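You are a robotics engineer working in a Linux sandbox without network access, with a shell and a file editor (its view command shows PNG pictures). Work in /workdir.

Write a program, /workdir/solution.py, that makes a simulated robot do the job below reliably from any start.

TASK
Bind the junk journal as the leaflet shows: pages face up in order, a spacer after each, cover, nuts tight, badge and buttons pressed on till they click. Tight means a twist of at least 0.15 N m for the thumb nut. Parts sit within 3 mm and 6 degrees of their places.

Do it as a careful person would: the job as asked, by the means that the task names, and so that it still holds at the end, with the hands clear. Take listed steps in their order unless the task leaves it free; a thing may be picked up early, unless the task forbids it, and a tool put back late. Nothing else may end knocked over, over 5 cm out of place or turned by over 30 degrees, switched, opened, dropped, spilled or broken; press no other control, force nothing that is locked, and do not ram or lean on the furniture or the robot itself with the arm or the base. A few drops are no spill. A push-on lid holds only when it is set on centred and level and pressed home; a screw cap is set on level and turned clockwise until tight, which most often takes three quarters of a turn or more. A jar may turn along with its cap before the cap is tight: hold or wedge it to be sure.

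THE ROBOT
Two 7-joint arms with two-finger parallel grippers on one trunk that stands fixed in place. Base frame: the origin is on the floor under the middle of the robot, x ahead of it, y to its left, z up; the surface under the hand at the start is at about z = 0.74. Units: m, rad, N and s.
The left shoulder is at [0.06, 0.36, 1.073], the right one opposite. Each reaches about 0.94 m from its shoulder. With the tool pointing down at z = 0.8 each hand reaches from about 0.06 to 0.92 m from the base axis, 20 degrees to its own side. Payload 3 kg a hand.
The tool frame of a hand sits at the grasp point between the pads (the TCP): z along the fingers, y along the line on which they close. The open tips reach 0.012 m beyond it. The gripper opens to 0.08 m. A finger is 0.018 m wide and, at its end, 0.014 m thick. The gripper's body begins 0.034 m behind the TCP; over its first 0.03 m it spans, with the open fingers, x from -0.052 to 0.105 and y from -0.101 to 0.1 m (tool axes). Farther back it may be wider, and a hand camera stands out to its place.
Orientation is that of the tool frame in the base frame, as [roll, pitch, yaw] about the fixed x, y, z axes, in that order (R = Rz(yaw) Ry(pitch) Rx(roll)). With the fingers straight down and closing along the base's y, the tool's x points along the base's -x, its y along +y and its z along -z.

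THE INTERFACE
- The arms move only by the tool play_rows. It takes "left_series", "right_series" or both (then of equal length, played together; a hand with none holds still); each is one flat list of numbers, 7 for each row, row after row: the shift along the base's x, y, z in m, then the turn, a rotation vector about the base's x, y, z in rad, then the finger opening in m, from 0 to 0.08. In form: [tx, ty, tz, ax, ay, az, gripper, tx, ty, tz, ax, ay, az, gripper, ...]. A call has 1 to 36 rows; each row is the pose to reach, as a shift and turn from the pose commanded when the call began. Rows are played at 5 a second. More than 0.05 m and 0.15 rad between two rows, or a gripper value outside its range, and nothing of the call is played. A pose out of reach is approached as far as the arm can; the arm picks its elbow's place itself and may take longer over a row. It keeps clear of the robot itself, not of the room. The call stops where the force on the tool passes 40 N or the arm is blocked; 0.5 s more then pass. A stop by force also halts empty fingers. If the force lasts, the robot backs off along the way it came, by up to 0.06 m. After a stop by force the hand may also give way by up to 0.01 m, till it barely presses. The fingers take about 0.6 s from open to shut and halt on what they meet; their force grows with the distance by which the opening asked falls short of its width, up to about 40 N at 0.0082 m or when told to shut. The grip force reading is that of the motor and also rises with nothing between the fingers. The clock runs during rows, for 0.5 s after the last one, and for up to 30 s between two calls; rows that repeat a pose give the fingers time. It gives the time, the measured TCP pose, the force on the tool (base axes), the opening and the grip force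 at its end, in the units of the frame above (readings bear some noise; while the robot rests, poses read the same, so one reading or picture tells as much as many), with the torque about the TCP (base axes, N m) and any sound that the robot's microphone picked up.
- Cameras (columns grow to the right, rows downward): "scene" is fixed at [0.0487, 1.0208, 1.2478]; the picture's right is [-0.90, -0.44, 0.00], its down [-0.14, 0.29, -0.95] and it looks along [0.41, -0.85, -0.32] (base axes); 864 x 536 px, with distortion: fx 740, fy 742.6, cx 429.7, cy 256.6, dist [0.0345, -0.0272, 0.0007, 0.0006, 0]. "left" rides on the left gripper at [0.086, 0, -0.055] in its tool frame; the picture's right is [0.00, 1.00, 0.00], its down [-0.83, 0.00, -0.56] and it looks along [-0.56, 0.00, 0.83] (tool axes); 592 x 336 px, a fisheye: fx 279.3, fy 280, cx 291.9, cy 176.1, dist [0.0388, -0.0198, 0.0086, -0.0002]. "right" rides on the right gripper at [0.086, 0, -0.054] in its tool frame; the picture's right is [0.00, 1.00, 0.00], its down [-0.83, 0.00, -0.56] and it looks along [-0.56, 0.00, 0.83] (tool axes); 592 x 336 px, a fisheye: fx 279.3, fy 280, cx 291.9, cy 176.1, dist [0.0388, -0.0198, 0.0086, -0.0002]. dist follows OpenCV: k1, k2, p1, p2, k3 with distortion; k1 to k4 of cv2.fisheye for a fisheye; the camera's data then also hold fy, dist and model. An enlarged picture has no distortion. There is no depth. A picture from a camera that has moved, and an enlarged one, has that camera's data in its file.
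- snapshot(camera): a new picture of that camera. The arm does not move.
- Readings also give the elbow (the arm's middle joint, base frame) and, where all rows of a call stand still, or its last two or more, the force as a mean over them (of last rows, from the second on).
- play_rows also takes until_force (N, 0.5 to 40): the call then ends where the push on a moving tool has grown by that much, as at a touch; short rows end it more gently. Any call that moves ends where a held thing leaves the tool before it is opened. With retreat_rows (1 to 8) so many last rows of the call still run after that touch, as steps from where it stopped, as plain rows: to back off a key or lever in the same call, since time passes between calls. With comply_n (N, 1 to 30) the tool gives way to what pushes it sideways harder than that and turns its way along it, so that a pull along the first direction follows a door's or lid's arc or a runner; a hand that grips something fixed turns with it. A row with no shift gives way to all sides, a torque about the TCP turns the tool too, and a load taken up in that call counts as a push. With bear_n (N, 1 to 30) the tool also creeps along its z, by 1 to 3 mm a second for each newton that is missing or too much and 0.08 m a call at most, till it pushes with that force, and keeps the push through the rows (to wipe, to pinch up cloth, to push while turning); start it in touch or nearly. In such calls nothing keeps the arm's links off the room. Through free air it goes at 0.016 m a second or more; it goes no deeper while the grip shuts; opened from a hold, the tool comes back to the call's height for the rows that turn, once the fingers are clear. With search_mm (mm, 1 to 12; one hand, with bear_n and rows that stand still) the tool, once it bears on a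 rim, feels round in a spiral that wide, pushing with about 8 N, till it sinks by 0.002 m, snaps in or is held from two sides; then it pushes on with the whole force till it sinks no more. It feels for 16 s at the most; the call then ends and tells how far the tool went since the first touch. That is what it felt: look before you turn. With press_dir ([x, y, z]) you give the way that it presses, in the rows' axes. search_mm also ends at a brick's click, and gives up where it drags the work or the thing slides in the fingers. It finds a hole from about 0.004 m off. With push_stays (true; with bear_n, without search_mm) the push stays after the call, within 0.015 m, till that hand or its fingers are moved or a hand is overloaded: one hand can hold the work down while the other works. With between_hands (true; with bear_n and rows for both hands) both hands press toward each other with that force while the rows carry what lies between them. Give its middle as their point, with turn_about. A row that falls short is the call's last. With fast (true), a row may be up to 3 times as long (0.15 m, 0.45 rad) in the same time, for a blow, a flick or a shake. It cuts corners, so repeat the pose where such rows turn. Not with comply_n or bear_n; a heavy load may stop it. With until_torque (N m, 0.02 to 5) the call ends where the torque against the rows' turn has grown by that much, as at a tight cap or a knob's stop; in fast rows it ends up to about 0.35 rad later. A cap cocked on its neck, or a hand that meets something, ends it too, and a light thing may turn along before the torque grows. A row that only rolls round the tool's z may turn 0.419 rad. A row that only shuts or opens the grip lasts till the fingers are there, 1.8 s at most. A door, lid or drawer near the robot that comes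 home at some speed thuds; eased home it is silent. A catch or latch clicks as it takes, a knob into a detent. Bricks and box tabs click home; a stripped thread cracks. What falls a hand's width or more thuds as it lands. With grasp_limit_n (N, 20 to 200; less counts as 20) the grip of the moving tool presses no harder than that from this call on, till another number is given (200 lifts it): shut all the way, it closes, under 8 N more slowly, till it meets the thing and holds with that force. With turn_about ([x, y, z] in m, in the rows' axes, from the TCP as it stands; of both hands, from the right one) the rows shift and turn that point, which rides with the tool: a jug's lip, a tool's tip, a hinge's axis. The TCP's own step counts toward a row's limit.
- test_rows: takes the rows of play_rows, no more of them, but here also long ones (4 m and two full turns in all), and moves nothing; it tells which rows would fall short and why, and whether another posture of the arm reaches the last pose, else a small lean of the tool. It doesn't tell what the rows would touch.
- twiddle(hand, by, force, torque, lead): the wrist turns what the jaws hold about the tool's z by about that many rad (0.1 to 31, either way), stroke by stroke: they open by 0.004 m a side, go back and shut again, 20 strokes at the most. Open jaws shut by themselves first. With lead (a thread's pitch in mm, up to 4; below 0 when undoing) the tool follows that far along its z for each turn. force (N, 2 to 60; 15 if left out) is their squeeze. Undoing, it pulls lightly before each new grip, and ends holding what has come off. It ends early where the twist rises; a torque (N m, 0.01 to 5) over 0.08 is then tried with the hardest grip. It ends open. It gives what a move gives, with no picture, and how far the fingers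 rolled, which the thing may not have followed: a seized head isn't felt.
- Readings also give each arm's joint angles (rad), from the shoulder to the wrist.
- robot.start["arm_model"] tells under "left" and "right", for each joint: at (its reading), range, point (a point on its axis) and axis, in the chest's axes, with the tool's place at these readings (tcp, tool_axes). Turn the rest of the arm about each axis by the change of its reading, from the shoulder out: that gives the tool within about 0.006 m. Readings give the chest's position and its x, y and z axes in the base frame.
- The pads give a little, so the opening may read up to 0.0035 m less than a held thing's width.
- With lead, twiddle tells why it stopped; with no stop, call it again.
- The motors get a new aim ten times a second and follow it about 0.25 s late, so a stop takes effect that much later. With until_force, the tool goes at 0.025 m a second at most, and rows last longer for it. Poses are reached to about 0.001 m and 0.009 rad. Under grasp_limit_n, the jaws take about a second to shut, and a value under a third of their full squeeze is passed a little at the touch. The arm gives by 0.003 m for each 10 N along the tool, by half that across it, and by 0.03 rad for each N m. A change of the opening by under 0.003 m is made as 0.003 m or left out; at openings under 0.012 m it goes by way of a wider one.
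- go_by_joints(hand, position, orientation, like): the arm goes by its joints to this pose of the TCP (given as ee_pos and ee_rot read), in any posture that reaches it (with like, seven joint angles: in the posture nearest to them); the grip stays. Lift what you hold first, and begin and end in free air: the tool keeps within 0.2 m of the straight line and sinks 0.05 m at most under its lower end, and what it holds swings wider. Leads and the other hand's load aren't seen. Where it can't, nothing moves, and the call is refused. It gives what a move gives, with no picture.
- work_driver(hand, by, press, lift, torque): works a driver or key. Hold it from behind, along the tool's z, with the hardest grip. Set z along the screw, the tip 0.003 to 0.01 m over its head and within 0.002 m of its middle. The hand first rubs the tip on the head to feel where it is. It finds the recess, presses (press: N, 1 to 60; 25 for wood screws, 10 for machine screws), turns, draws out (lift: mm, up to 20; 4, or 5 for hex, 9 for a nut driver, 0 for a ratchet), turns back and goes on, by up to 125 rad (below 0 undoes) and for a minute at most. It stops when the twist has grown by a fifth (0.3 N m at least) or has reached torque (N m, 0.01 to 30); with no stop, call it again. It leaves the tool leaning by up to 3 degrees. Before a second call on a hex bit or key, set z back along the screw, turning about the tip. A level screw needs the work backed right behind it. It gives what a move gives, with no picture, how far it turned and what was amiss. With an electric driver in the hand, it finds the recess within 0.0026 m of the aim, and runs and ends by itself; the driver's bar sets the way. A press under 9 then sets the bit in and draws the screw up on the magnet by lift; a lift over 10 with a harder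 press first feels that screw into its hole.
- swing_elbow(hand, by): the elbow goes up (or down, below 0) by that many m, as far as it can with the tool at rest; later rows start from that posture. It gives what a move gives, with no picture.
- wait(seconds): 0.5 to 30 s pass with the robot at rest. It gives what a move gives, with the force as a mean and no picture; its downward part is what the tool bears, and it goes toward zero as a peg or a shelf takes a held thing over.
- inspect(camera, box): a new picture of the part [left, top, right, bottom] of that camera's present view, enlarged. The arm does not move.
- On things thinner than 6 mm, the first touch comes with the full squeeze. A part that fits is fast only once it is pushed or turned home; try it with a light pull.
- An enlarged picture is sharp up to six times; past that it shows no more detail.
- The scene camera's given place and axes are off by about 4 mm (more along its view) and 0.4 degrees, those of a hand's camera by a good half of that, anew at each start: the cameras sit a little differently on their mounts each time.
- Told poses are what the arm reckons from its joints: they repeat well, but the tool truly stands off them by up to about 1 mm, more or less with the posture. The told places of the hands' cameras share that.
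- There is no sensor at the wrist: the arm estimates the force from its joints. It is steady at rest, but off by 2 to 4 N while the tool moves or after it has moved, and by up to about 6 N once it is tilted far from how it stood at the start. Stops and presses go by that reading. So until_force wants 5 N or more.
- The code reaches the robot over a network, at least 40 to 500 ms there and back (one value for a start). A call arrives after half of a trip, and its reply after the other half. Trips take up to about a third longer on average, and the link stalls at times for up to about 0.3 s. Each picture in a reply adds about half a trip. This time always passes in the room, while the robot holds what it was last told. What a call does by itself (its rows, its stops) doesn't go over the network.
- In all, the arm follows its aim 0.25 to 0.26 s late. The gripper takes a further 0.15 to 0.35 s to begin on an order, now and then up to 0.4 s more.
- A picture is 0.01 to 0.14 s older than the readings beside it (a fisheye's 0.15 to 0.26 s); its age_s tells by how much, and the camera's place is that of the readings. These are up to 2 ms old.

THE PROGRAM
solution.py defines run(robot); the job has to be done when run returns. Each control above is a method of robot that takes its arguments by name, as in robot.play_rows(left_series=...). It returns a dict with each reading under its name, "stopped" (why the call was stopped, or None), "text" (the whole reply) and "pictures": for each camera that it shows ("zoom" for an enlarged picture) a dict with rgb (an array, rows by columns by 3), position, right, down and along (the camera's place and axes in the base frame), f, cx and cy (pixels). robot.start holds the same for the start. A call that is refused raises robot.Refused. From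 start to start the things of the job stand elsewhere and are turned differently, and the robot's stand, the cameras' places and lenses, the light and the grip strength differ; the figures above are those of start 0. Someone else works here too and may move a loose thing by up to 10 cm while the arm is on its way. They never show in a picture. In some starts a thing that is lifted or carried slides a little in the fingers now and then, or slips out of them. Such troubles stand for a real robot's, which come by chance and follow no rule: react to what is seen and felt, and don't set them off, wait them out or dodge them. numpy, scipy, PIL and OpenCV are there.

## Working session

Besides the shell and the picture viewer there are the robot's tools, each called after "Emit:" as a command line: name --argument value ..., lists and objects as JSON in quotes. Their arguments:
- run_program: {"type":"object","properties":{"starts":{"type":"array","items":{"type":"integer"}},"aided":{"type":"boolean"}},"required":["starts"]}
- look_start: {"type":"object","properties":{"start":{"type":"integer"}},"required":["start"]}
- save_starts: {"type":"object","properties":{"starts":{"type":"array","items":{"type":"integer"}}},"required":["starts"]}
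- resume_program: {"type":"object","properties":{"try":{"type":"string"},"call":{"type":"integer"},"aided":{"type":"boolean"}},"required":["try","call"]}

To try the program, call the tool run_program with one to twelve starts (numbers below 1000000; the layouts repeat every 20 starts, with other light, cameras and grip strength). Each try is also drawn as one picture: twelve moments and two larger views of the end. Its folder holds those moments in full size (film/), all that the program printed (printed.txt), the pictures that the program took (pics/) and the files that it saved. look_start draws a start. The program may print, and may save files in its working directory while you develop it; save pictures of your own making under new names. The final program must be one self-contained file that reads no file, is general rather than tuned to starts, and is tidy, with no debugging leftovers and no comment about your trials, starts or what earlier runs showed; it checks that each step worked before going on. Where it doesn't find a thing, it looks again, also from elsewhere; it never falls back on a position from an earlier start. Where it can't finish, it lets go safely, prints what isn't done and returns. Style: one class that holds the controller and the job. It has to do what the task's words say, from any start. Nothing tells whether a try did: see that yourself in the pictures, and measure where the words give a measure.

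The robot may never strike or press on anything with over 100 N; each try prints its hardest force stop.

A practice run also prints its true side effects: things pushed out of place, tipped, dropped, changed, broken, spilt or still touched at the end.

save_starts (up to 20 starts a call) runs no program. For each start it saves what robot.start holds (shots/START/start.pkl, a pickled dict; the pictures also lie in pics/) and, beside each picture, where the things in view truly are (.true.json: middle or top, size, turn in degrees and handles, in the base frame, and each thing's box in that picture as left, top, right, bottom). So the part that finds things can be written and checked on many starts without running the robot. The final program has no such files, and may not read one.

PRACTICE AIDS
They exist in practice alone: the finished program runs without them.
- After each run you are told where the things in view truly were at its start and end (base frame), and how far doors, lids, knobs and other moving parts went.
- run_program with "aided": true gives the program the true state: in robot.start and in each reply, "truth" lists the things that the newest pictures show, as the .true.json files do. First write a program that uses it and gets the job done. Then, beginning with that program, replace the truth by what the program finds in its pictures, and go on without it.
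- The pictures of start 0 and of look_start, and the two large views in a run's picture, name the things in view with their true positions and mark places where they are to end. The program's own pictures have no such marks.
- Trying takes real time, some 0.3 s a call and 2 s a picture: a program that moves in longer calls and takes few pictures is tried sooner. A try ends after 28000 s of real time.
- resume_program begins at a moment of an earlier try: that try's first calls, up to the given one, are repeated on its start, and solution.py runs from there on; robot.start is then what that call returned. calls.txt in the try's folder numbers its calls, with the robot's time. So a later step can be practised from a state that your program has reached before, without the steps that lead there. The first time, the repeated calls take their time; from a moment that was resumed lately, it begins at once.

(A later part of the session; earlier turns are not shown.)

```bash
cd /workdir; sed -n 1,380p src/1_head.py
```

```text
"""Binds the junk journal: pages and spacers, cover, thumb nuts, badge and buttons.

Lengths are in mm, angles in rad; a pose is a 4 x 4 matrix. A part's frame lies in the middle of
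its underside, with x toward its top end (the cut corners of a page, the crown of the mask).
"""
import collections
import contextlib
import itertools

import cv2
import numpy as np
from scipy.spatial.transform import Rotation

PAGE_ORDER = ("blue", "red", "yellow", "green", "purple")
# The range of hue (degrees), of saturation and of brightness (0 to 1) of each part's upper face.
COLOURS = {"blue": (165, 260, 0.15, 1, 0, 1), "red": (-15, 19, 0.5, 1, 0, 1), "yellow": (32, 62, 0.5, 1, 0.4, 1),
           "green": (68, 160, 0.25, 1, 0, 1), "purple": (265, 343, 0.2, 1, 0, 1), "cover": (0, 360, 0, 0.35, 0, 0.55),
           "spacer": (5, 40, 0.15, 0.8, 0, 1), "badge": (25, 60, 0.4, 1, 0, 1), "nut": (0, 360, 0, 1, 0, 1),
           "button": (0, 360, 0, 0.5, 0.3, 1), "back": (20, 45, 0.3, 0.7, 0.25, 1)}
TWISTS = (0.175, 0.3)             # the least and the most N m on a nut: more than counts as tight, as the arm feels it roughly
TWIST_PER_GRIP = 0.008            # N m that each N of grip bears before the pads slip
TABLE_GUESS = 740.0
TIP = 12.0                        # the fingertips, beyond the tool's frame
SAFE = 96.0                       # height over the table at which the empty hand clears the posts
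LOW = 40.0                        # height at which a carried part clears the racks
FOLDED = 305.0                    # how near the wrist may come to the shoulder
ROOM = 570.0                      # how far to the side of the jig the gripper may go
NEAR_EDGE = -215.0                # how far from the jig toward the robot a part may be slid
NEARBY = 150                      # how far round a part the table is checked for things in the way
BLOCK_TOP, BACK_TOP, POST_TOP, POST_RADIUS = 19.3, 20.0, 76.0, 2.5
SPINE = 19.0
POSTS = ((42.0, SPINE), (-42.0, SPINE))
BADGE_STUD = (0.0, -9.0)
BUTTON_STUDS = ((47.0, -11.0), (-47.0, -11.0))
# The length and width of the raised piece that each page has where the cover has the badge's stud.
ORNAMENTS = {"blue": (29, 29), "red": (42, 26), "yellow": (52, 26), "green": (29, 29), "purple": (42, 26), "cover": (5.7, 5.7)}
SHOULDER = {"left": np.array([60.0, 360.0, 1073.0]), "right": np.array([60.0, -360.0, 1073.0])}
SIDE = {"left": 1.0, "right": -1.0}
OTHER = {"left": "right", "right": "left"}
SIDEWAYS = (0.0, 0.3, 0.0, 2.4, 1.5, 1.5, -1.2)     # the joints of an arm whose hand points at the other
DOWN = np.diag([-1.0, 1.0, -1.0, 1.0])
# The undersides of the gripper's body, its rear box, its camera and its wrist: x from, x to, half width, z.
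GRIPPER = ((-22, 22, 94, -34), (-24, 24, 102, -42), (-54, -24, 45, -44), (74, 111, 15, -50), (-50, 50, 100, -105),
           (-55, 55, 55, -160))
BODY = np.array([(x, y, z) for low, high, half, z in GRIPPER
                 for x in np.linspace(low, high, 8) for y in np.linspace(-half, half, half // 3 + 1)])
FINGER = np.array([(x, y * (14.5 + 0.25 * up), TIP - up) for x in (-9, -3, 3, 9) for y in (0, 0.5, 1) for up in range(0, 46, 5)])


# ---------------------------------------------------------------- poses

def pose(x=0.0, y=0.0, z=0.0, yaw=0.0, pitch=0.0):
    (cos_y, cos_p), (sin_y, sin_p) = np.cos([yaw, pitch]), np.sin([yaw, pitch])
    return np.array([[cos_y * cos_p, -sin_y, cos_y * sin_p, x], [sin_y * cos_p, cos_y, sin_y * sin_p, y], [-sin_p, 0, cos_p, z], [0, 0, 0, 1]])


def nudge(six):
    """The pose of a shift and a rotation vector."""
    matrix = np.eye(4)
    matrix[:3, :3] = cv2.Rodrigues(np.array(six[3:], float))[0]
    matrix[:3, 3] = six[:3]
    return matrix


def six_of(matrix):
    return np.r_[matrix[:3, 3], Rotation.from_matrix(matrix[:3, :3]).as_rotvec()]


def inv(matrix):
    return np.linalg.inv(matrix)


def apply(matrix, points):
    return np.asarray(points, float) @ matrix[:3, :3].T + matrix[:3, 3]


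def yaw_of(matrix):
    return np.arctan2(matrix[1, 0], matrix[0, 0])


def lean_of(matrix):
    return np.arccos(np.clip(abs(matrix[2, 2]), 0.0, 1.0))


def levelled(matrix):
    return pose(*matrix[:3, 3], yaw_of(matrix))


def by_tips(book):
    """The level pose of the book that has the tips of the posts at the same place."""
    return levelled(book @ pose(y=SPINE, z=POST_TOP)) @ pose(y=-SPINE, z=-POST_TOP)


def at_height(matrix, z):
    return pose(z=z - matrix[2, 3]) @ matrix


def wrap(angle, middle=0.0, period=2 * np.pi):
    return (angle - middle + period / 2) % period - period / 2 + middle


def apart(first, second):
    """The level distance between two poses."""
    return np.linalg.norm(first[:2, 3] - second[:2, 3])


def heading(hand, tool):
    """The tool's yaw, unwrapped to the range through which that wrist turns."""
    return wrap(yaw_of(tool @ DOWN), -1.4 * SIDE[hand])


def wrist_of(hand, tool):
    """The way from the shoulder to the wrist."""
    return tool[:3, 3] - 207 * tool[:3, 2] - SHOULDER[hand]


def in_reach(hand, tool):
    wrist = wrist_of(hand, tool)
    roll = SIDE[hand] * (heading(hand, tool) - np.arctan2(wrist[1], wrist[0]))
    return FOLDED < np.linalg.norm(wrist) < 795 and -3.3 < roll < 1.75


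def unfolded(hand, tool):
    """The pose, pushed away from the shoulder if the arm would fold up there."""
    wrist = wrist_of(hand, tool)
    least = np.sqrt(max(FOLDED ** 2 - wrist[2] ** 2, 0))
    return pose(*wrist[:2] * max(0, least / np.linalg.norm(wrist[:2]) - 1)) @ tool


OVERLOOK = pose(z=POST_TOP + 18) @ DOWN     # the tool, in the jig's frame, when its camera checks the book


# ---------------------------------------------------------------- shapes
# Edges are rows of twelve numbers: a point, the edge's direction there, and two normals, of which
# one has to be turned to the camera for the edge to show.

def rim(corners, z, step, face=1, wall=False):
    """Edge samples round an anticlockwise polygon: a face that is turned up (1) or down (-1), and may have a wall."""
    corners = np.array(corners, float)
    rows = []
    for a, b in zip(corners, np.roll(corners, -1, axis=0)):
        length = np.linalg.norm(b - a)
        along = (b - a) / length
        count = max(1, round(length / step))
        for i in range(count):
            other = (along[1], -along[0], 0) if wall and len(rows) % 2 else (0, 0, face)
            rows.append((*(a + (b - a) * (i + 0.5) / count), z, *along, 0, 0, 0, face, *other))
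    return np.array(rows)


def box(x, y, half_x, half_y):
    return [(x - half_x, y - half_y), (x + half_x, y - half_y), (x + half_x, y + half_y), (x - half_x, y + half_y)]


def circle(x, y, radius, count):
    turn = np.arange(count) * 2 * np.pi / count
    return np.c_[x + radius * np.cos(turn), y + radius * np.sin(turn)]


def ring(x, y, radius, z, count, face=1, wall=False):
    return rim(circle(x, y, radius / np.cos(np.pi / count), count), z, np.inf, face, wall)


def slab(corners, height, step, holes=(), count=20):
    return np.vstack([edges for z, face in ((height, 1), (0.0, -1))
                      for edges in [rim(corners, z, step, face, wall=True)] + [ring(x, y, 2.92, z, count, face) for x, y in holes]])


def sight_axes(eye, middle):
    """The direction from a point to eye, the level one across it, and the one that looks up."""
    sight = (eye - middle) / np.linalg.norm(eye - middle)
    across = np.cross([0, 0, 1], sight + 1e-6)
    across /= np.linalg.norm(across)
    return sight, across, np.cross(sight, across)


def flanks(eye, top, radius, length):
    """The two sides of an upright cylinder, as seen from eye, unless that is nearly along it."""
    sight, across, up = sight_axes(eye, np.array(top))
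    return [(*(top + side * radius * across - [0, 0, drop]), 0, 0, 1, *sight, *sight)
            for drop in np.arange(0.5, length, 1 / max(up[2], 0.1)) for side in (-1, 1) if up[2] > 0.3]


def post_edges(eye):
    """The outline of the two round-tipped posts, as seen from eye."""
    rows = []
    for x, y in POSTS:
        ball = np.array([x, y, POST_TOP - POST_RADIUS])
        sight, across, up = sight_axes(eye, ball)
        rows += flanks(eye, ball, POST_RADIUS, 10)
        for turn in np.linspace(0.2, np.pi - 0.2, 8):
            out = np.cos(turn) * across + np.sin(turn) * up
            rows.append((*(ball + POST_RADIUS * out), *np.cross(sight, out), *sight, *sight))
    return rows


def nut_edges(eye):
    return flanks(eye, [0, 0, 11.5], 11.1, 8)


def button_edges(eye):
    """A button's sides, its upper rim where the dome doesn't hide it, and the dome where that stands out."""
    middle, axes = np.array([0, 0, 5.0]), np.array([7.7, 7.7, 4.0])
    sight, across, up = sight_axes(eye, middle)
    points, ray = (BUTTON_RIM[:, :3] - middle) / axes, sight / axes / np.linalg.norm(sight / axes)
    hidden = (points @ ray < 0) & (np.linalg.norm(np.cross(points, ray), axis=1) < 1) & (sight[2] > 0)
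    rows = list(BUTTON_RIM[~hidden]) + flanks(eye, middle, 8.5, 5)
    for turn in np.linspace(0.1, np.pi - 0.1, 20):
        out = np.cos(turn) * across + np.sin(turn) * up
        point = axes ** 2 * out / np.linalg.norm(axes * out)
        if point @ out > 8.5 * np.linalg.norm(out[:2]):
            rows.append((*(middle + point), *np.cross(sight, out), *sight, *sight))
    return rows


BUTTON_RIM = ring(0, 0, 8.5, 5.0, 48, wall=True)
SHEET = [(-68, -28), (59, -28), (68, -19), (68, 19), (59, 28), (-68, 28)]
STRIP = box(0, 0, 53, 7)
PLATE = box(0, 0, 90, 50)
HALF_MASK = [(22.4, 2.2), (21.5, 3.8), (20.2, 5.4), (18.6, 6.8), (16.6, 8.1), (14.8, 8.9), (12.7, 9.8), (8.9, 10.7), (4.2, 11.3),
             (0.6, 11.3), (0.7, 13.3), (0.2, 14.3), (-1.3, 15.1), (-3.4, 15.5), (-5.8, 15.4), (-7.3, 14.8), (-8.7, 14.1), (-9.9, 13.1),
             (-10.6, 11.9), (-10.9, 10.1), (-13.5, 9.3), (-15.9, 8.2), (-17.6, 7.2), (-19.4, 5.8), (-21.5, 3.3), (-22.4, 1.9)]
MASK = [(23.2, 0)] + HALF_MASK + [(-23.2, 0)] + [(x, -y) for x, y in HALF_MASK[::-1]]
BLOCKS = [(x, y, 7.95, 4.2) for x in (-56, 50) for y in (-32.7, 32.7)] + [(x, 0, 4.65, 13.9) for x in (-73.2, 73.2)]

# outline, top: the upper face; edges: all sharp edges; rounded: gives the outline of round features;
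# waist: the height at which it is gripped; bite: how far the fingertips reach beyond that;
# least, sure: the score that counts as a sighting, and the evidence from three sides that counts as proof;
# grain, turns: the steps of a search in place and in yaw.
SHAPES = {
    "jig": dict(outline=PLATE, top=5.0, rounded=post_edges, edges=np.vstack(
        [rim(PLATE, 5.0, 7)] + [rim(box(*block), BLOCK_TOP, 4) for block in BLOCKS] + [ring(0, y, 3.5, 6.4, 10) for y in (-41, 41)])),
    "posts": dict(outline=box(0, 19, 46, 4), top=POST_TOP, rounded=post_edges, edges=np.zeros((0, 12))),
    "foot": dict(top=0.0, edges=rim([(0, -60), (0, 60)], 0.0, 6)),
    "page": dict(outline=SHEET, top=2.5, waist=1.25, bite=2.25, least=0.58, sure=60, grain=2.0, turns=range(0, 360, 3),
                 edges=slab(SHEET, 2.5, 3, POSTS)),
    "cover": dict(outline=SHEET, top=4.0, waist=2.0, bite=3.0, least=0.64, sure=60, grain=2.0, turns=range(0, 360, 3), edges=np.vstack(
        [slab(SHEET, 4.0, 3, POSTS, 12), rim(box(0, 10, 65, 0.65), 4.0, 8), rim(box(*BADGE_STUD, 2.85, 2.85), 7.6, 2)]
        + [ring(x, y, 1.2, 8.9, 6) for x, y in BUTTON_STUDS])),
    "spacer": dict(outline=STRIP, top=6.0, waist=3.0, bite=2.0, least=0.52, sure=40, grain=1.5, turns=range(-90, 90, 3),
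                   edges=slab(STRIP, 6.0, 2.5, [(x, 0) for x, _ in POSTS], 24)),
    "nut": dict(outline=circle(0, 0, 11.2, 24), top=12.0, waist=7.5, bite=2.0, least=0.64, sure=65, grain=1.0, turns=[0], rounded=nut_edges,
                edges=np.vstack([ring(0, 0, 10.7, 12.0, 48, wall=True), ring(0, 0, 3.36, 12.0, 32), ring(0, 0, 10.9, 3.0, 56, -1, wall=True),
                                 ring(0, 0, 6.2, 0.0, 36, -1), ring(0, 0, 3.3, 0.0, 24, -1)])),
    "button": dict(outline=circle(0, 0, 8.5, 24), top=5.0, waist=2.5, bite=1.5, least=0.62, sure=20, grain=0.8, turns=[0], rounded=button_edges,
                   edges=np.vstack([ring(0, 0, 8.45, 0.1, 64, -1, wall=True), ring(0, 0, 2.75, 0.0, 24, -1)])),
    "badge": dict(outline=MASK, top=8.0, waist=4.0, bite=2.0, least=0.48, sure=35, grain=1.2, turns=range(0, 360, 5),
                  edges=np.vstack([slab(MASK, 8.0, 1.5), rim(box(0, 0, 3.45, 3.45), 0.0, 1.0, -1)])),
}


def kind_of(name):
    return "page" if name in PAGE_ORDER + ("back",) else name


def title_of(name):
    return name + " page" if name in PAGE_ORDER else name


def is_round(kind):
    return kind in ("nut", "button")


def is_long(kind):
    return kind in ("page", "cover", "spacer")


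def edges_of(kind, eye):
    """The edges of a shape that are turned to eye (in its frame)."""
    shape = SHAPES[kind]
    edges = np.vstack([shape["edges"], np.reshape(shape["rounded"](eye), (-1, 12))]) if "rounded" in shape else shape["edges"]
    sight = eye - edges[:, :3]
    facing = np.maximum((sight * edges[:, 6:9]).sum(axis=1), (sight * edges[:, 9:]).sum(axis=1))
    return edges[facing > 0.1 * np.linalg.norm(sight, axis=1)]


def middle_of(kind, where):
    return apply(where, [0, 0, SHAPES[kind]["top"] / 2])


def posed(kind, middle, rotation):
    return pose(*middle) @ rotation @ pose(z=-SHAPES[kind]["top"] / 2)


def attitudes(kind, yaws, tilts):
    """A part turned by each of yaws and tipped by each of tilts (degrees): a long one about its length, others any way."""
    sides = circle(0, 0, 1, 2 if is_long(kind) else 12 if is_round(kind) else 8)
    return [pose(yaw=yaw) @ nudge([0, 0, 0, *(np.radians(tilt) * side), 0])
            for tilt in tilts for side in sides[:None if tilt % 180 else 1] for yaw in np.radians(yaws)]


def points_of(kind, where):
    return apply(where, slab(SHAPES[kind]["outline"], SHAPES[kind]["top"], 8)[:, :3])


def settled(kind, where, table):
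    """A pose that was found in any attitude, made level and set on the table where it nearly is so."""
    if kind == "spacer" and where[2, 2] < 0:
        where = where @ nudge([0, 0, SHAPES[kind]["top"], np.pi, 0, 0])
    if where[2, 2] < np.cos(0.03 if is_long(kind) else 0.22):
        return where
    return levelled(at_height(where, table) if where[2, 3] < table + 2.5 else where)


def to_book(x, y):
    """How far a point of the jig's frame lies beside the book."""
    return np.maximum(abs(x) - 68, abs(y) - 28)


def off_posts(kind, where):
    """How far the holes of a page, spacer or cover lie beside the posts, at a pose in the jig's frame."""
    holes = [(x * np.sign(where[0, 0]), 0, 0) if kind == "spacer" else (x, y, 0) for x, y in POSTS]
    return np.linalg.norm(apply(where, holes)[:, :2] - POSTS, axis=1).max()


def slack_of(kind, shift=3.0, height=3.0, lean=0.05):
    """How far a fit may shift, lift, lean and turn a kind of part."""
    return shift, shift, height, lean, lean, 1e-4 if is_round(kind) else 0.05


# ---------------------------------------------------------------- grips

# The tool's pose, that of the part once the pads are on it, its width there, and whether it can be fitted so.
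Grip = collections.namedtuple("Grip", "tool part width ready")


def fingers_at(opening):
    return np.vstack([(FINGER + [0, opening / 2, 0]) * [1, side, 1] for side in (-1, 1)])


def before(tool, way):
    """The pose from which the tool comes down to a grip, with its fingers on both sides of the part."""
    back = np.array([0, 0, 1]) - tool[2, 1] * tool[:3, 1]
    return pose(*way * back / back[2]) @ tool


def jaws_of(name):
    """The places for the pads on a part: the pose between them, the width, the bite, whether it can be fitted so, a price."""
    kind = kind_of(name)
    shape = SHAPES[kind]
    shifts = (0, -35, 35, -56, 56) if kind == "spacer" else (0, -10, 10, -50, 50) if is_long(kind) else (0,)
    for turn, shift in itertools.product(np.radians(range(0, 360, 180 if is_long(kind) else 10)), shifts):
        across = np.array(shape["outline"]) @ (-np.sin(turn), np.cos(turn))
        ready = abs(shift) < 12 and (turn == 0 or kind == "spacer" or is_round(kind))
        jaws = pose(yaw=turn) @ pose(shift, (across.max() + across.min()) / 2, shape["waist"])
        yield jaws, np.ptp(across), shape["bite"], ready, 0.12 * abs(shift)
        if is_long(kind) and (kind == "spacer" or abs(shift) > 12):
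            for half_turn in (0, np.pi):
                by_faces = jaws @ nudge([0, across.max() - 4, 0, -np.pi / 2, 0, 0]) @ pose(yaw=half_turn)
                yield by_faces, shape["top"], 3.0, False, 2 + 0.05 * abs(shift)
    if name in ORNAMENTS:
        for quarter in range(4):
            jaws = pose(*BADGE_STUD, shape["top"] + 3, quarter * np.pi / 2)
            yield jaws, ORNAMENTS[name][1 - quarter % 2], 2.0, False, 1 + 2 * (quarter % 2)


def grips_on(name, where, table):
    """The grips on a part as it lies, with their prices. The pads may swing a narrow, slanting part into line."""
    kind = kind_of(name)
    for jaws, width, bite, ready, price in jaws_of(name):
        frame = where @ jaws
        if where[2, 2] < 0 and jaws[2, 3] > SHAPES[kind]["top"]:
            continue
        if where[2, 2] < -0.3 and not is_long(kind):
            bite = 0.0      # the other hand needs the other half
        upright = np.arctan2(frame[2, 0], frame[2, 2])
        ready = ready and (is_long(kind) or where[2, 3] < table + 1 and where[2, 2] > 0.999)
        if abs(upright) > 0.6:
            frame, ready = frame @ pose(pitch=upright), False
        slant, most = np.arcsin(np.clip(frame[2, 1], -1, 1)), np.arcsin(min(0.7, 12 / width))
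        for swing in [0.0] + [np.clip(slant, -most, most)] * int(abs(slant) > 0.12):
            swung = frame @ nudge([0, 0, 0, -swing, 0, 0])
            for pitch in (0.0, -0.35, 0.35, 0.6) + (-0.5, 0.85) * int(where[2, 2] < 0.8):
                # The lower corner of a pitched finger reaches past the middle of the contact.
                corner = swung @ pose(np.sign(pitch) * max(0, 9 - 11.5 * abs(pitch)), 0, -bite - 3 * abs(pitch), 0, pitch)
                tool = corner @ pose(-9 * np.sign(pitch), 0, TIP - width / 2 * abs(np.sin(swing)) * 0.5) @ DOWN
                tool[2, 3] += max(0, table - 1 - apply(tool, fingers_at(width))[:, 2].min())
                if lean_of(swung) < 0.7:
                    grip = Grip(tool, swung @ inv(frame) @ where, width, ready and not pitch and not swing)
                    yield grip, price + 8 * abs(pitch) * max(where[2, 2], 0) + 8 * abs(swing) + 6 * abs(slant - swing)
```

```bash
cd /workdir; sed -n 380,717p src/1_head.py; ls; ls runs 2>/dev/null | tail -5
```

```text
                    yield grip, price + 8 * abs(pitch) * max(where[2, 2], 0) + 8 * abs(swing) + 6 * abs(slant - swing)


def is_backward(held):
    """Whether a part that is held so turns its face away from the gripper."""
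    return held[2, 2] > 0.65


def unloading(kind, held, width, most=1.35):
    """How to set down a part that is held so, as nearly face up as the table lets the gripper lean.

    Gives the tool's pose in the frame of the place, and the tilt that is left.
    """
    face = (DOWN @ held)[:3, 2]
    tilt = np.arccos(np.clip(face[2], -1, 1))
    axis = np.array([face[1], 1e-6 - face[0], 0])
    axis /= np.linalg.norm(axis)
    square = pose(yaw=-yaw_of(nudge([0, 0, 0, *(tilt * axis)]) @ DOWN @ held))
    bodies = points_of(kind, held), fingers_at(width), BODY
    for lean in np.linspace(min(tilt, most), 0, 28):
        tool = square @ nudge([0, 0, 0, *(lean * axis)]) @ DOWN
        lows = [(points @ tool[2, :3]).min() + margin for points, margin in zip(bodies, (0, 3, -7))]
        if lows[0] - min(lows) < 6:
            break
    return pose(*-middle_of(kind, tool @ held)[:2], -min(lows)) @ tool, tilt - lean


# ---------------------------------------------------------------- pictures

def told_camera(picture):
    camera = pose(*np.multiply(picture["position"], 1000))
    camera[:3, :3] = Rotation.from_matrix(np.c_[picture["right"], picture["down"], picture["along"]]).as_matrix()
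    return camera


def project(view, points):
    """Pixels of points given in the camera's frame."""
    x, y, z = np.moveaxis(points, -1, 0)
    if view["dist"] is None:
        scale = 1 / np.maximum(z, 1.0)
    else:
        radius = np.maximum(np.hypot(x, y), 1e-9)
        angle = np.arctan2(radius, z)
        scale = angle * np.polyval([*view["dist"][::-1], 1.0], angle ** 2) / radius
    return np.stack([view["cx"] + view["fx"] * x * scale, view["cy"] + view["fy"] * y * scale], axis=-1)


def sample(image, pixels):
    pixels = pixels.astype(np.float32)
    return cv2.remap(image, pixels[..., 0], pixels[..., 1], cv2.INTER_LINEAR, borderMode=cv2.BORDER_REPLICATE)


def in_sight(view, points):
    """Which points of the base frame lie in the picture and are not hidden by the gripper."""
    seen = apply(inv(view["camera"]), points)
    pixels = project(view, seen)
    height, width = view["image"].shape[:2]
    clear = (seen[..., 2] > 10) & ((pixels > 3) & (pixels < [width - 4, height - 4])).all(axis=-1)
    to_tool = inv(view["tool"])
    eye = apply(to_tool, view["camera"][:3, 3])
    rays = apply(to_tool, points) - eye + 1e-9
    half = view["opening"] / 2
    for side in (-1, 1):
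        for corners in (((-10, half - 0.3, -6), (10, half + 15.5, 13)), ((-12, half + 7, -38), (12, half + 26, -5)),
                        ((-24, -1, -90), (24, 104, -35))):
            steps = [(np.multiply(corner, (1, side, 1)) - eye) / rays for corner in corners]
            enter, leave = np.minimum(*steps).max(axis=-1), np.maximum(*steps).min(axis=-1)
            clear &= (enter > leave) | (enter > 0.99) | (leave < 0)
    return clear


def plan_view(view, plane, half, grain):
    """The picture as drawn on a square of a pose's x-y plane: the colours, and where they are seen."""
    steps = grain * np.arange(-round(half / grain), round(half / grain) + 1)
    points = apply(plane, np.stack(np.meshgrid(steps, steps, [0.0], indexing="ij"), axis=-1)[:, :, 0])
    spread = grain * view["fx"] / np.linalg.norm(plane[:3, 3] - view["camera"][:3, 3])
    image = cv2.GaussianBlur(view["image"], (0, 0), 0.35 * spread) if spread > 1.5 else view["image"]
    seen = cv2.resize(in_sight(view, points[::3, ::3]).astype(np.uint8), points.shape[:2], interpolation=cv2.INTER_NEAREST)
    return sample(image, project(view, apply(inv(view["camera"]), points))), seen > 0


def edge_maps(colours, seen):
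    """How clear an edge runs through each cell of a plan view, for each of twelve directions."""
    logs = cv2.GaussianBlur(np.log(colours + 15), (0, 0), 0.7)
    by_x, by_y = np.gradient(logs, axis=(0, 1))
    xx, xy, yy = (np.einsum("ijk,ijk->ij", a, b) for a, b in ((by_x, by_x), (by_x, by_y), (by_y, by_y)))
    slopes = [np.sqrt(abs(xx * cos ** 2 + 2 * xy * cos * sin + yy * sin ** 2)) for cos, sin in circle(0, 0, 1, 24)[:12].tolist()]
    clear = [np.maximum(slopes[index - 6] - slopes[index], 0) for index in range(12)]
    return [np.where(seen, value / (value + 0.05), np.float32(0.25)) for value in clear]


def stencil(kind, where, eye, walls):
    """A shape's edges, cast from eye onto the x-y plane: their places, and which of twelve directions they have."""
    edges = edges_of(kind, apply(inv(where), eye))
    edges = edges[walls | ((edges[:, 8] > 0) & (abs(edges[:, 5]) < 0.9))]
    ends = apply(where, [edges[:, :3], edges[:, :3] + 0.1 * edges[:, 3:6]])
    start, end = eye[:2] + (ends[..., :2] - eye[:2]) * eye[2] / (eye[2] - ends[..., 2:])
    return start, np.round(np.arctan2(*(end - start).T[::-1]) * 12 / np.pi).astype(int) % 12


def matches(view, kind, guesses, span, grain, walls=False):
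    """Yields, best first, how well and at which pose a shape's edges show, within span of one of the guesses."""
    plane, half = pose(*apply(guesses[0], [0, 0, SHAPES[kind]["top"]])), round(span / grain)
    eye = view["camera"][:3, 3] - plane[:3, 3]
    stencils = [stencil(kind, pose(*-plane[:3, 3]) @ guess, eye, walls) for guess in guesses]
    maps = edge_maps(*plan_view(view, plane, max(abs(places).max() for places, _ in stencils) + span + 2 * grain, grain))
    peaks = []
    for guess, (places, directions) in zip(guesses, stencils):
        scores = np.zeros((2 * half + 1, 2 * half + 1), np.float32)
        corners = np.round(places / grain).astype(int) + len(maps[0]) // 2 - half
        for (i, j), direction in zip(corners.tolist(), directions):
            scores += maps[direction][i:i + len(scores), j:j + len(scores)]
        cells = np.argwhere(scores == cv2.dilate(scores, np.ones((5, 5), np.uint8)))
        cells = cells[np.argsort(-scores[tuple(cells.T)])[:12]]
        peaks += [(float(scores[i, j]) / len(places), i - half, j - half, guess) for i, j in cells]
    for score, i, j, guess in sorted(peaks, key=lambda peak: -peak[0]):
        step = grain * (1 - (guess[2, 3] - guesses[0][2, 3]) / eye[2])
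        yield score, pose(step * i, step * j) @ guess


def distinct(found, count, gap, lever=0.0):
    """The first matches that differ by more than gap; a turn counts as the way it makes at the end of lever."""
    kept = []
    for score, where in itertools.islice(found, 400):
        if all(np.hypot(apart(where, other), lever * np.linalg.norm((where - other)[:3, :2])) > gap for _, other in kept):
            kept.append((score, where))
            if len(kept) == count:
                break
    return kept


def turned(where, degrees):
    return [where @ pose(yaw=yaw) for yaw in np.radians(degrees)]


def along_sight(view, kind, where, z):
    """The pose at height z that looks the same from the camera, but for its size."""
    eye, top = view["camera"][:3, 3], apply(where, [0, 0, SHAPES[kind]["top"]])
    return pose(*(eye - top) * (z - where[2, 3]) / (eye[2] - top[2])) @ where


def trace(view, kind, where, reach):
    """Looks across each edge that should show, as far as reach, for the edge in the picture.

    Gives the model's points, the pixels found, the directions looked along, the pixels to a mm,
    and the edges' contrast (zero where there is none).
    """
    edges = edges_of(kind, apply(inv(where), view["camera"][:3, 3]))
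    edges = edges[in_sight(view, apply(where, edges[:, :3]))]
    if len(edges) < 12:
        return None
    to_camera = inv(view["camera"]) @ where
    points = apply(to_camera, edges[:, :3])
    pixels = project(view, points)
    along = project(view, apply(to_camera, edges[:, :3] + 0.1 * edges[:, 3:6])) - pixels
    along /= np.linalg.norm(along, axis=1, keepdims=True)
    across = along[:, ::-1] * [-1, 1]
    scale = view["fx"] / np.linalg.norm(points, axis=1)
    width = np.maximum(reach * scale, 1.0)[:, None]
    count = int(4 * width.max()) + 6
    offsets = 0.5 * np.arange(-count, count + 1)
    line = pixels[:, None] + offsets[:, None] * across[:, None]
    stride = np.clip(0.15 * scale, 0.7, 2.0)[:, None, None] * along[:, None]
    profile = sum(sample(view["image"], line + i * stride) for i in range(-2, 3)) / 5
    slope = np.linalg.norm(profile[:, 4:] - profile[:, :-4], axis=2)
    contrast = (slope / (profile[:, 2:-2].mean(axis=2) + 40))[:, 1:-1]
    before, middle, after, offsets = slope[:, :-2], slope[:, 1:-1], slope[:, 2:], offsets[3:-3]
    merit = (middle >= before) * (middle > after) * (contrast > 0.035) * contrast / (contrast + 0.15)
    merit = merit * np.exp(-0.5 * (offsets / width) ** 2) * (abs(offsets) < 2 * width + 1)
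    peak = np.arange(len(edges)), merit.argmax(axis=1)
    bend = np.minimum(before[peak] - 2 * middle[peak] + after[peak], -1e-6)
    found = offsets[peak[1]] + np.clip(0.25 * (before[peak] - after[peak]) / bend, -0.5, 0.5)
    return edges[:, :3], pixels + found[:, None] * across, across, scale, contrast[peak] * (merit[peak] > 0)


def solve(misfit, start, slack, tolerance):
    """Robust least squares; slack is how far each unknown is expected to stray from zero."""
    values, slack = np.array(start, float), np.array(slack, float)
    for _ in range(4):
        errors, weights = misfit(values)
        slopes = np.array([(misfit(values + step)[0] - errors) / 1e-3 for step in np.diag(1e-3 * slack)]).T
        weights = weights / (1 + (errors / tolerance) ** 2) / tolerance ** 2
        normal = slopes.T @ (weights[:, None] * slopes) + np.eye(len(values))
        values -= slack * np.linalg.solve(normal, slopes.T @ (weights * errors) + values / slack)
    return values


def edge_errors(view, where, traced):
    """The distances in mm between traced edges and those of the model, and their weights."""
    points, found, across, scale, contrast = traced
    pixels = project(view, apply(inv(view["camera"]) @ where, points))
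    return ((pixels - found) * across).sum(axis=1) / scale, contrast / (contrast + 0.1)


def fit(views, kind, guess, slack, reach=1.5):
    """Lays a shape's edges on those in the pictures; gives its pose and the share of edges found there."""
    values = np.zeros(6)
    for width in np.geomspace(reach, 0.25, 6):
        traces = [(view, trace(view, kind, guess @ nudge(values), width)) for view in views]
        traces = [(view, traced) for view, traced in traces if traced]
        if not traces:
            return guess, 0.0

        def misfit(trial):
            where = guess @ nudge(trial)
            return np.hstack([edge_errors(view, where, traced) for view, traced in traces])

        values = solve(misfit, values, slack, 0.5 * width)
    where = guess @ nudge(values)
    return where, share_of(views, kind, where)


def agreement(view, kind, where):
    """For each edge that should show, how clearly it does: 0 to 1."""
    traced = trace(view, kind, where, 0.25)
    if traced is None:
        return np.zeros(1)
    errors, weights = edge_errors(view, where, traced)
    return weights * (abs(errors) < np.maximum(0.45 if kind == "nut" else 0.27, 0.9 / traced[3]))


def share_of(views, kind, where):
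    return np.median([np.mean(agreement(view, kind, where) > 0) for view in views])


def clearness(view, kind, where):
    return agreement(view, kind, where).mean()


def evidence(views, kind, where):
    """Grows with every edge that shows, and falls with every one that should and doesn't."""
    return sum((agreement(view, kind, where) - 0.33).sum() for view in views)


def locate(view, kind, guesses, span, slack):
    """The clearest of the fits that begin at the best matches near the guesses."""
    starts = distinct(matches(view, kind, guesses, span, 0.5, walls=True), 6, 1.5, 20)
    fits = [fit([view], kind, start, slack, reach=1.0) for _, start in starts]
    return max(fits, key=lambda found: clearness(view, kind, found[0]))


def has_colour(view, name, where):
    """Whether the upper face of what lies there has the colour of that part."""
    shape = SHAPES[kind_of(name)]
    points = apply(where, [(part * x, part * y, shape["top"]) for part in (0.6, 0.7, 0.85)
                           for x, y in rim(shape["outline"], 0, 4)[:, :2]])
    seen = in_sight(view, points)
    if seen.mean() < 0.3:
        return False
    colours = sample(view["image"], project(view, apply(inv(view["camera"]), points[seen]))[None])
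    hue, saturation, brightness = cv2.cvtColor(np.median(colours, axis=1)[None] / 255, cv2.COLOR_RGB2HSV)[0, 0]
    lows, highs = np.reshape(COLOURS[name], (3, 2)).T
    values = np.array([lows[0] + (hue - lows[0]) % 360, saturation, min(brightness, 1)])
    glares = name == "badge" and brightness > 0.9
    return glares or bool(((lows <= values) & (values <= highs)).all())


def may_be(view, name, where):
    return has_colour(view, name, where) or (kind_of(name) in ("page", "cover") and has_colour(view, "back", where))


def sightings(view, kind, middle, span):
    """The scores and poses, best first, of what has the outline of a kind of part, within span of a point on the table."""
    shape = SHAPES[kind]
    rough = [found for z in ((3.0, 14.0) if is_long(kind) else (0.0,)) for found in distinct(matches(
        view, kind, turned(pose(z=z) @ pose(*middle), shape["turns"]), span, shape["grain"]), 12, 10)]
    fine = {"badge": range(0, 360, 3), "spacer": range(-3, 4), "nut": [0], "button": [0]}.get(kind, [*range(-3, 4), *range(177, 184)])
    found = []
    for score, where in distinct(sorted(rough, key=lambda item: -item[0]), 24, 10):
        if score > 0.42:
            guesses = [guess for z in ((0, 5, 9.5, 14) if is_long(kind) else (0,))
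                       for guess in turned(along_sight(view, kind, where, middle[2] + z), fine)]
            found.append(next(matches(view, kind, guesses, 4, 0.6)))
    return sorted([item for item in found if item[0] > shape["least"]], key=lambda item: -item[0])


def suspects(view, name, middle, span):
    """The poses, best first, of what may be that part in any attitude, within span of a point on the table."""
    kind = kind_of(name)
    found = []
    for tilts in {"spacer": ([0], [90]), "badge": ([0], [40, 75])}.get(
            kind, ([0, 25], [40, 52], [65, 78]) if is_long(kind) else ([0, 180], [30, 60, 90, 120, 150])):
        rotations = attitudes(kind, [0] if is_round(kind) else range(0, 180, 3) if is_long(kind) else range(0, 360, 8), tilts)
        for z in (6, 22, 45, 68) if is_long(kind) else (8, 62):
            guesses = [posed(kind, middle + [0, 0, z], rotation) for rotation in rotations]
            rough = matches(view, kind, guesses, span, max(SHAPES[kind]["grain"], 1.0), walls=kind not in ("page", "cover"))
            found += [where for _, where in distinct(rough, 10, 8) if may_be(view, name, where)]
    fits = [fit([view], kind, where, slack_of(kind, 4, 10, 0.15), reach=2.0)[0] for where in found]
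    return sorted([(evidence([view], kind, where), where) for where in fits], key=lambda item: -item[0])


def examine(view, kind, rough, table):
    """The fits, best first, of a part in any attitude and at any height on the sight line to a rough pose."""
    yaws = [0] if is_round(kind) else np.degrees(yaw_of(rough)) + np.add.outer((0, 180), (0, -1.5, 1.5) if is_long(kind) else (0, -6, 6)).ravel()
    rotations = attitudes(kind, yaws, range(0, 181, 12 if is_long(kind) else 15 if is_round(kind) else 22))
    eye, middle = view["camera"][:3, 3], middle_of(kind, rough)
    middles = [eye + (middle - eye) * (eye[2] - table - z) / (eye[2] - middle[2]) for z in (5, 15, 30, 48, 68)]
    guesses = [posed(kind, point, rotation) for point in middles for rotation in rotations]
    starts = distinct(matches(view, kind, guesses, 7, 0.9 if is_long(kind) else 0.5, walls=True), 16, 4, 15)
    fits = [fit([view], kind, start, slack_of(kind, 4, 10, 0.15), reach=2.5 if is_long(kind) else 1.2)[0] for _, start in starts]
    return sorted(fits, key=lambda where: -evidence([view], kind, where))


def triangulate(views, kind, poses):
    """The poses that fit all the pictures, starting from poses that fit the first."""
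    for where in poses:
        guesses = [along_sight(views[0], kind, where, where[2, 3] + rise) for rise in sorted(range(-16, 17, 2), key=abs)]
        _, start = next(matches(views[1], kind, guesses, 1.2, 0.6, walls=True))
        yield fit(views, kind, start, slack_of(kind, 3, 3, 0.15), reach=1.5)[0]


def clutter_map(view, plane, half):
    """How clear an edge lies at each mm of a square of the plane: the borders of things show, soft shadows don't."""
    return np.clip(4 * np.max(edge_maps(*plan_view(view, plane, half, 1.0)), axis=0) - 2, 0, 1)


def footprint(points):
    """The cells of a map of the surroundings that lie within the hull of some points."""
    hull = cv2.convexHull(np.round(points[:, 1::-1] + NEARBY).astype(np.int32))
    return cv2.fillConvexPoly(np.zeros((2 * NEARBY + 1,) * 2, np.uint8), hull, 1)


def surroundings(view, kind, where):
    """The plane on which a part rests, and the clutter on it, but for the part itself."""
    plane = pose(*middle_of(kind, where)[:2], points_of(kind, where)[:, 2].min())
    eye, points = apply(inv(plane), view["camera"][:3, 3]), points_of(kind, inv(plane) @ where)
    own = footprint(np.vstack([points, eye + (points - eye) * eye[2] / (eye[2] - points[:, 2:])]))
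    clutter = clutter_map(view, plane, NEARBY) * (cv2.distanceTransform(1 - own, cv2.DIST_L2, 3) > 3.5)
    return plane, cv2.GaussianBlur(clutter, (0, 0), 2.0)


class Slipped(Exception):
    """The part has left the fingers."""


class Unfinished(Exception):
    """A step could not be done."""

__pycache__
dev
old
pics
runs
shots
solution.py
src
start0
036_start1013
036_start1014
036_start1017
036_start1018
036_start1019
```

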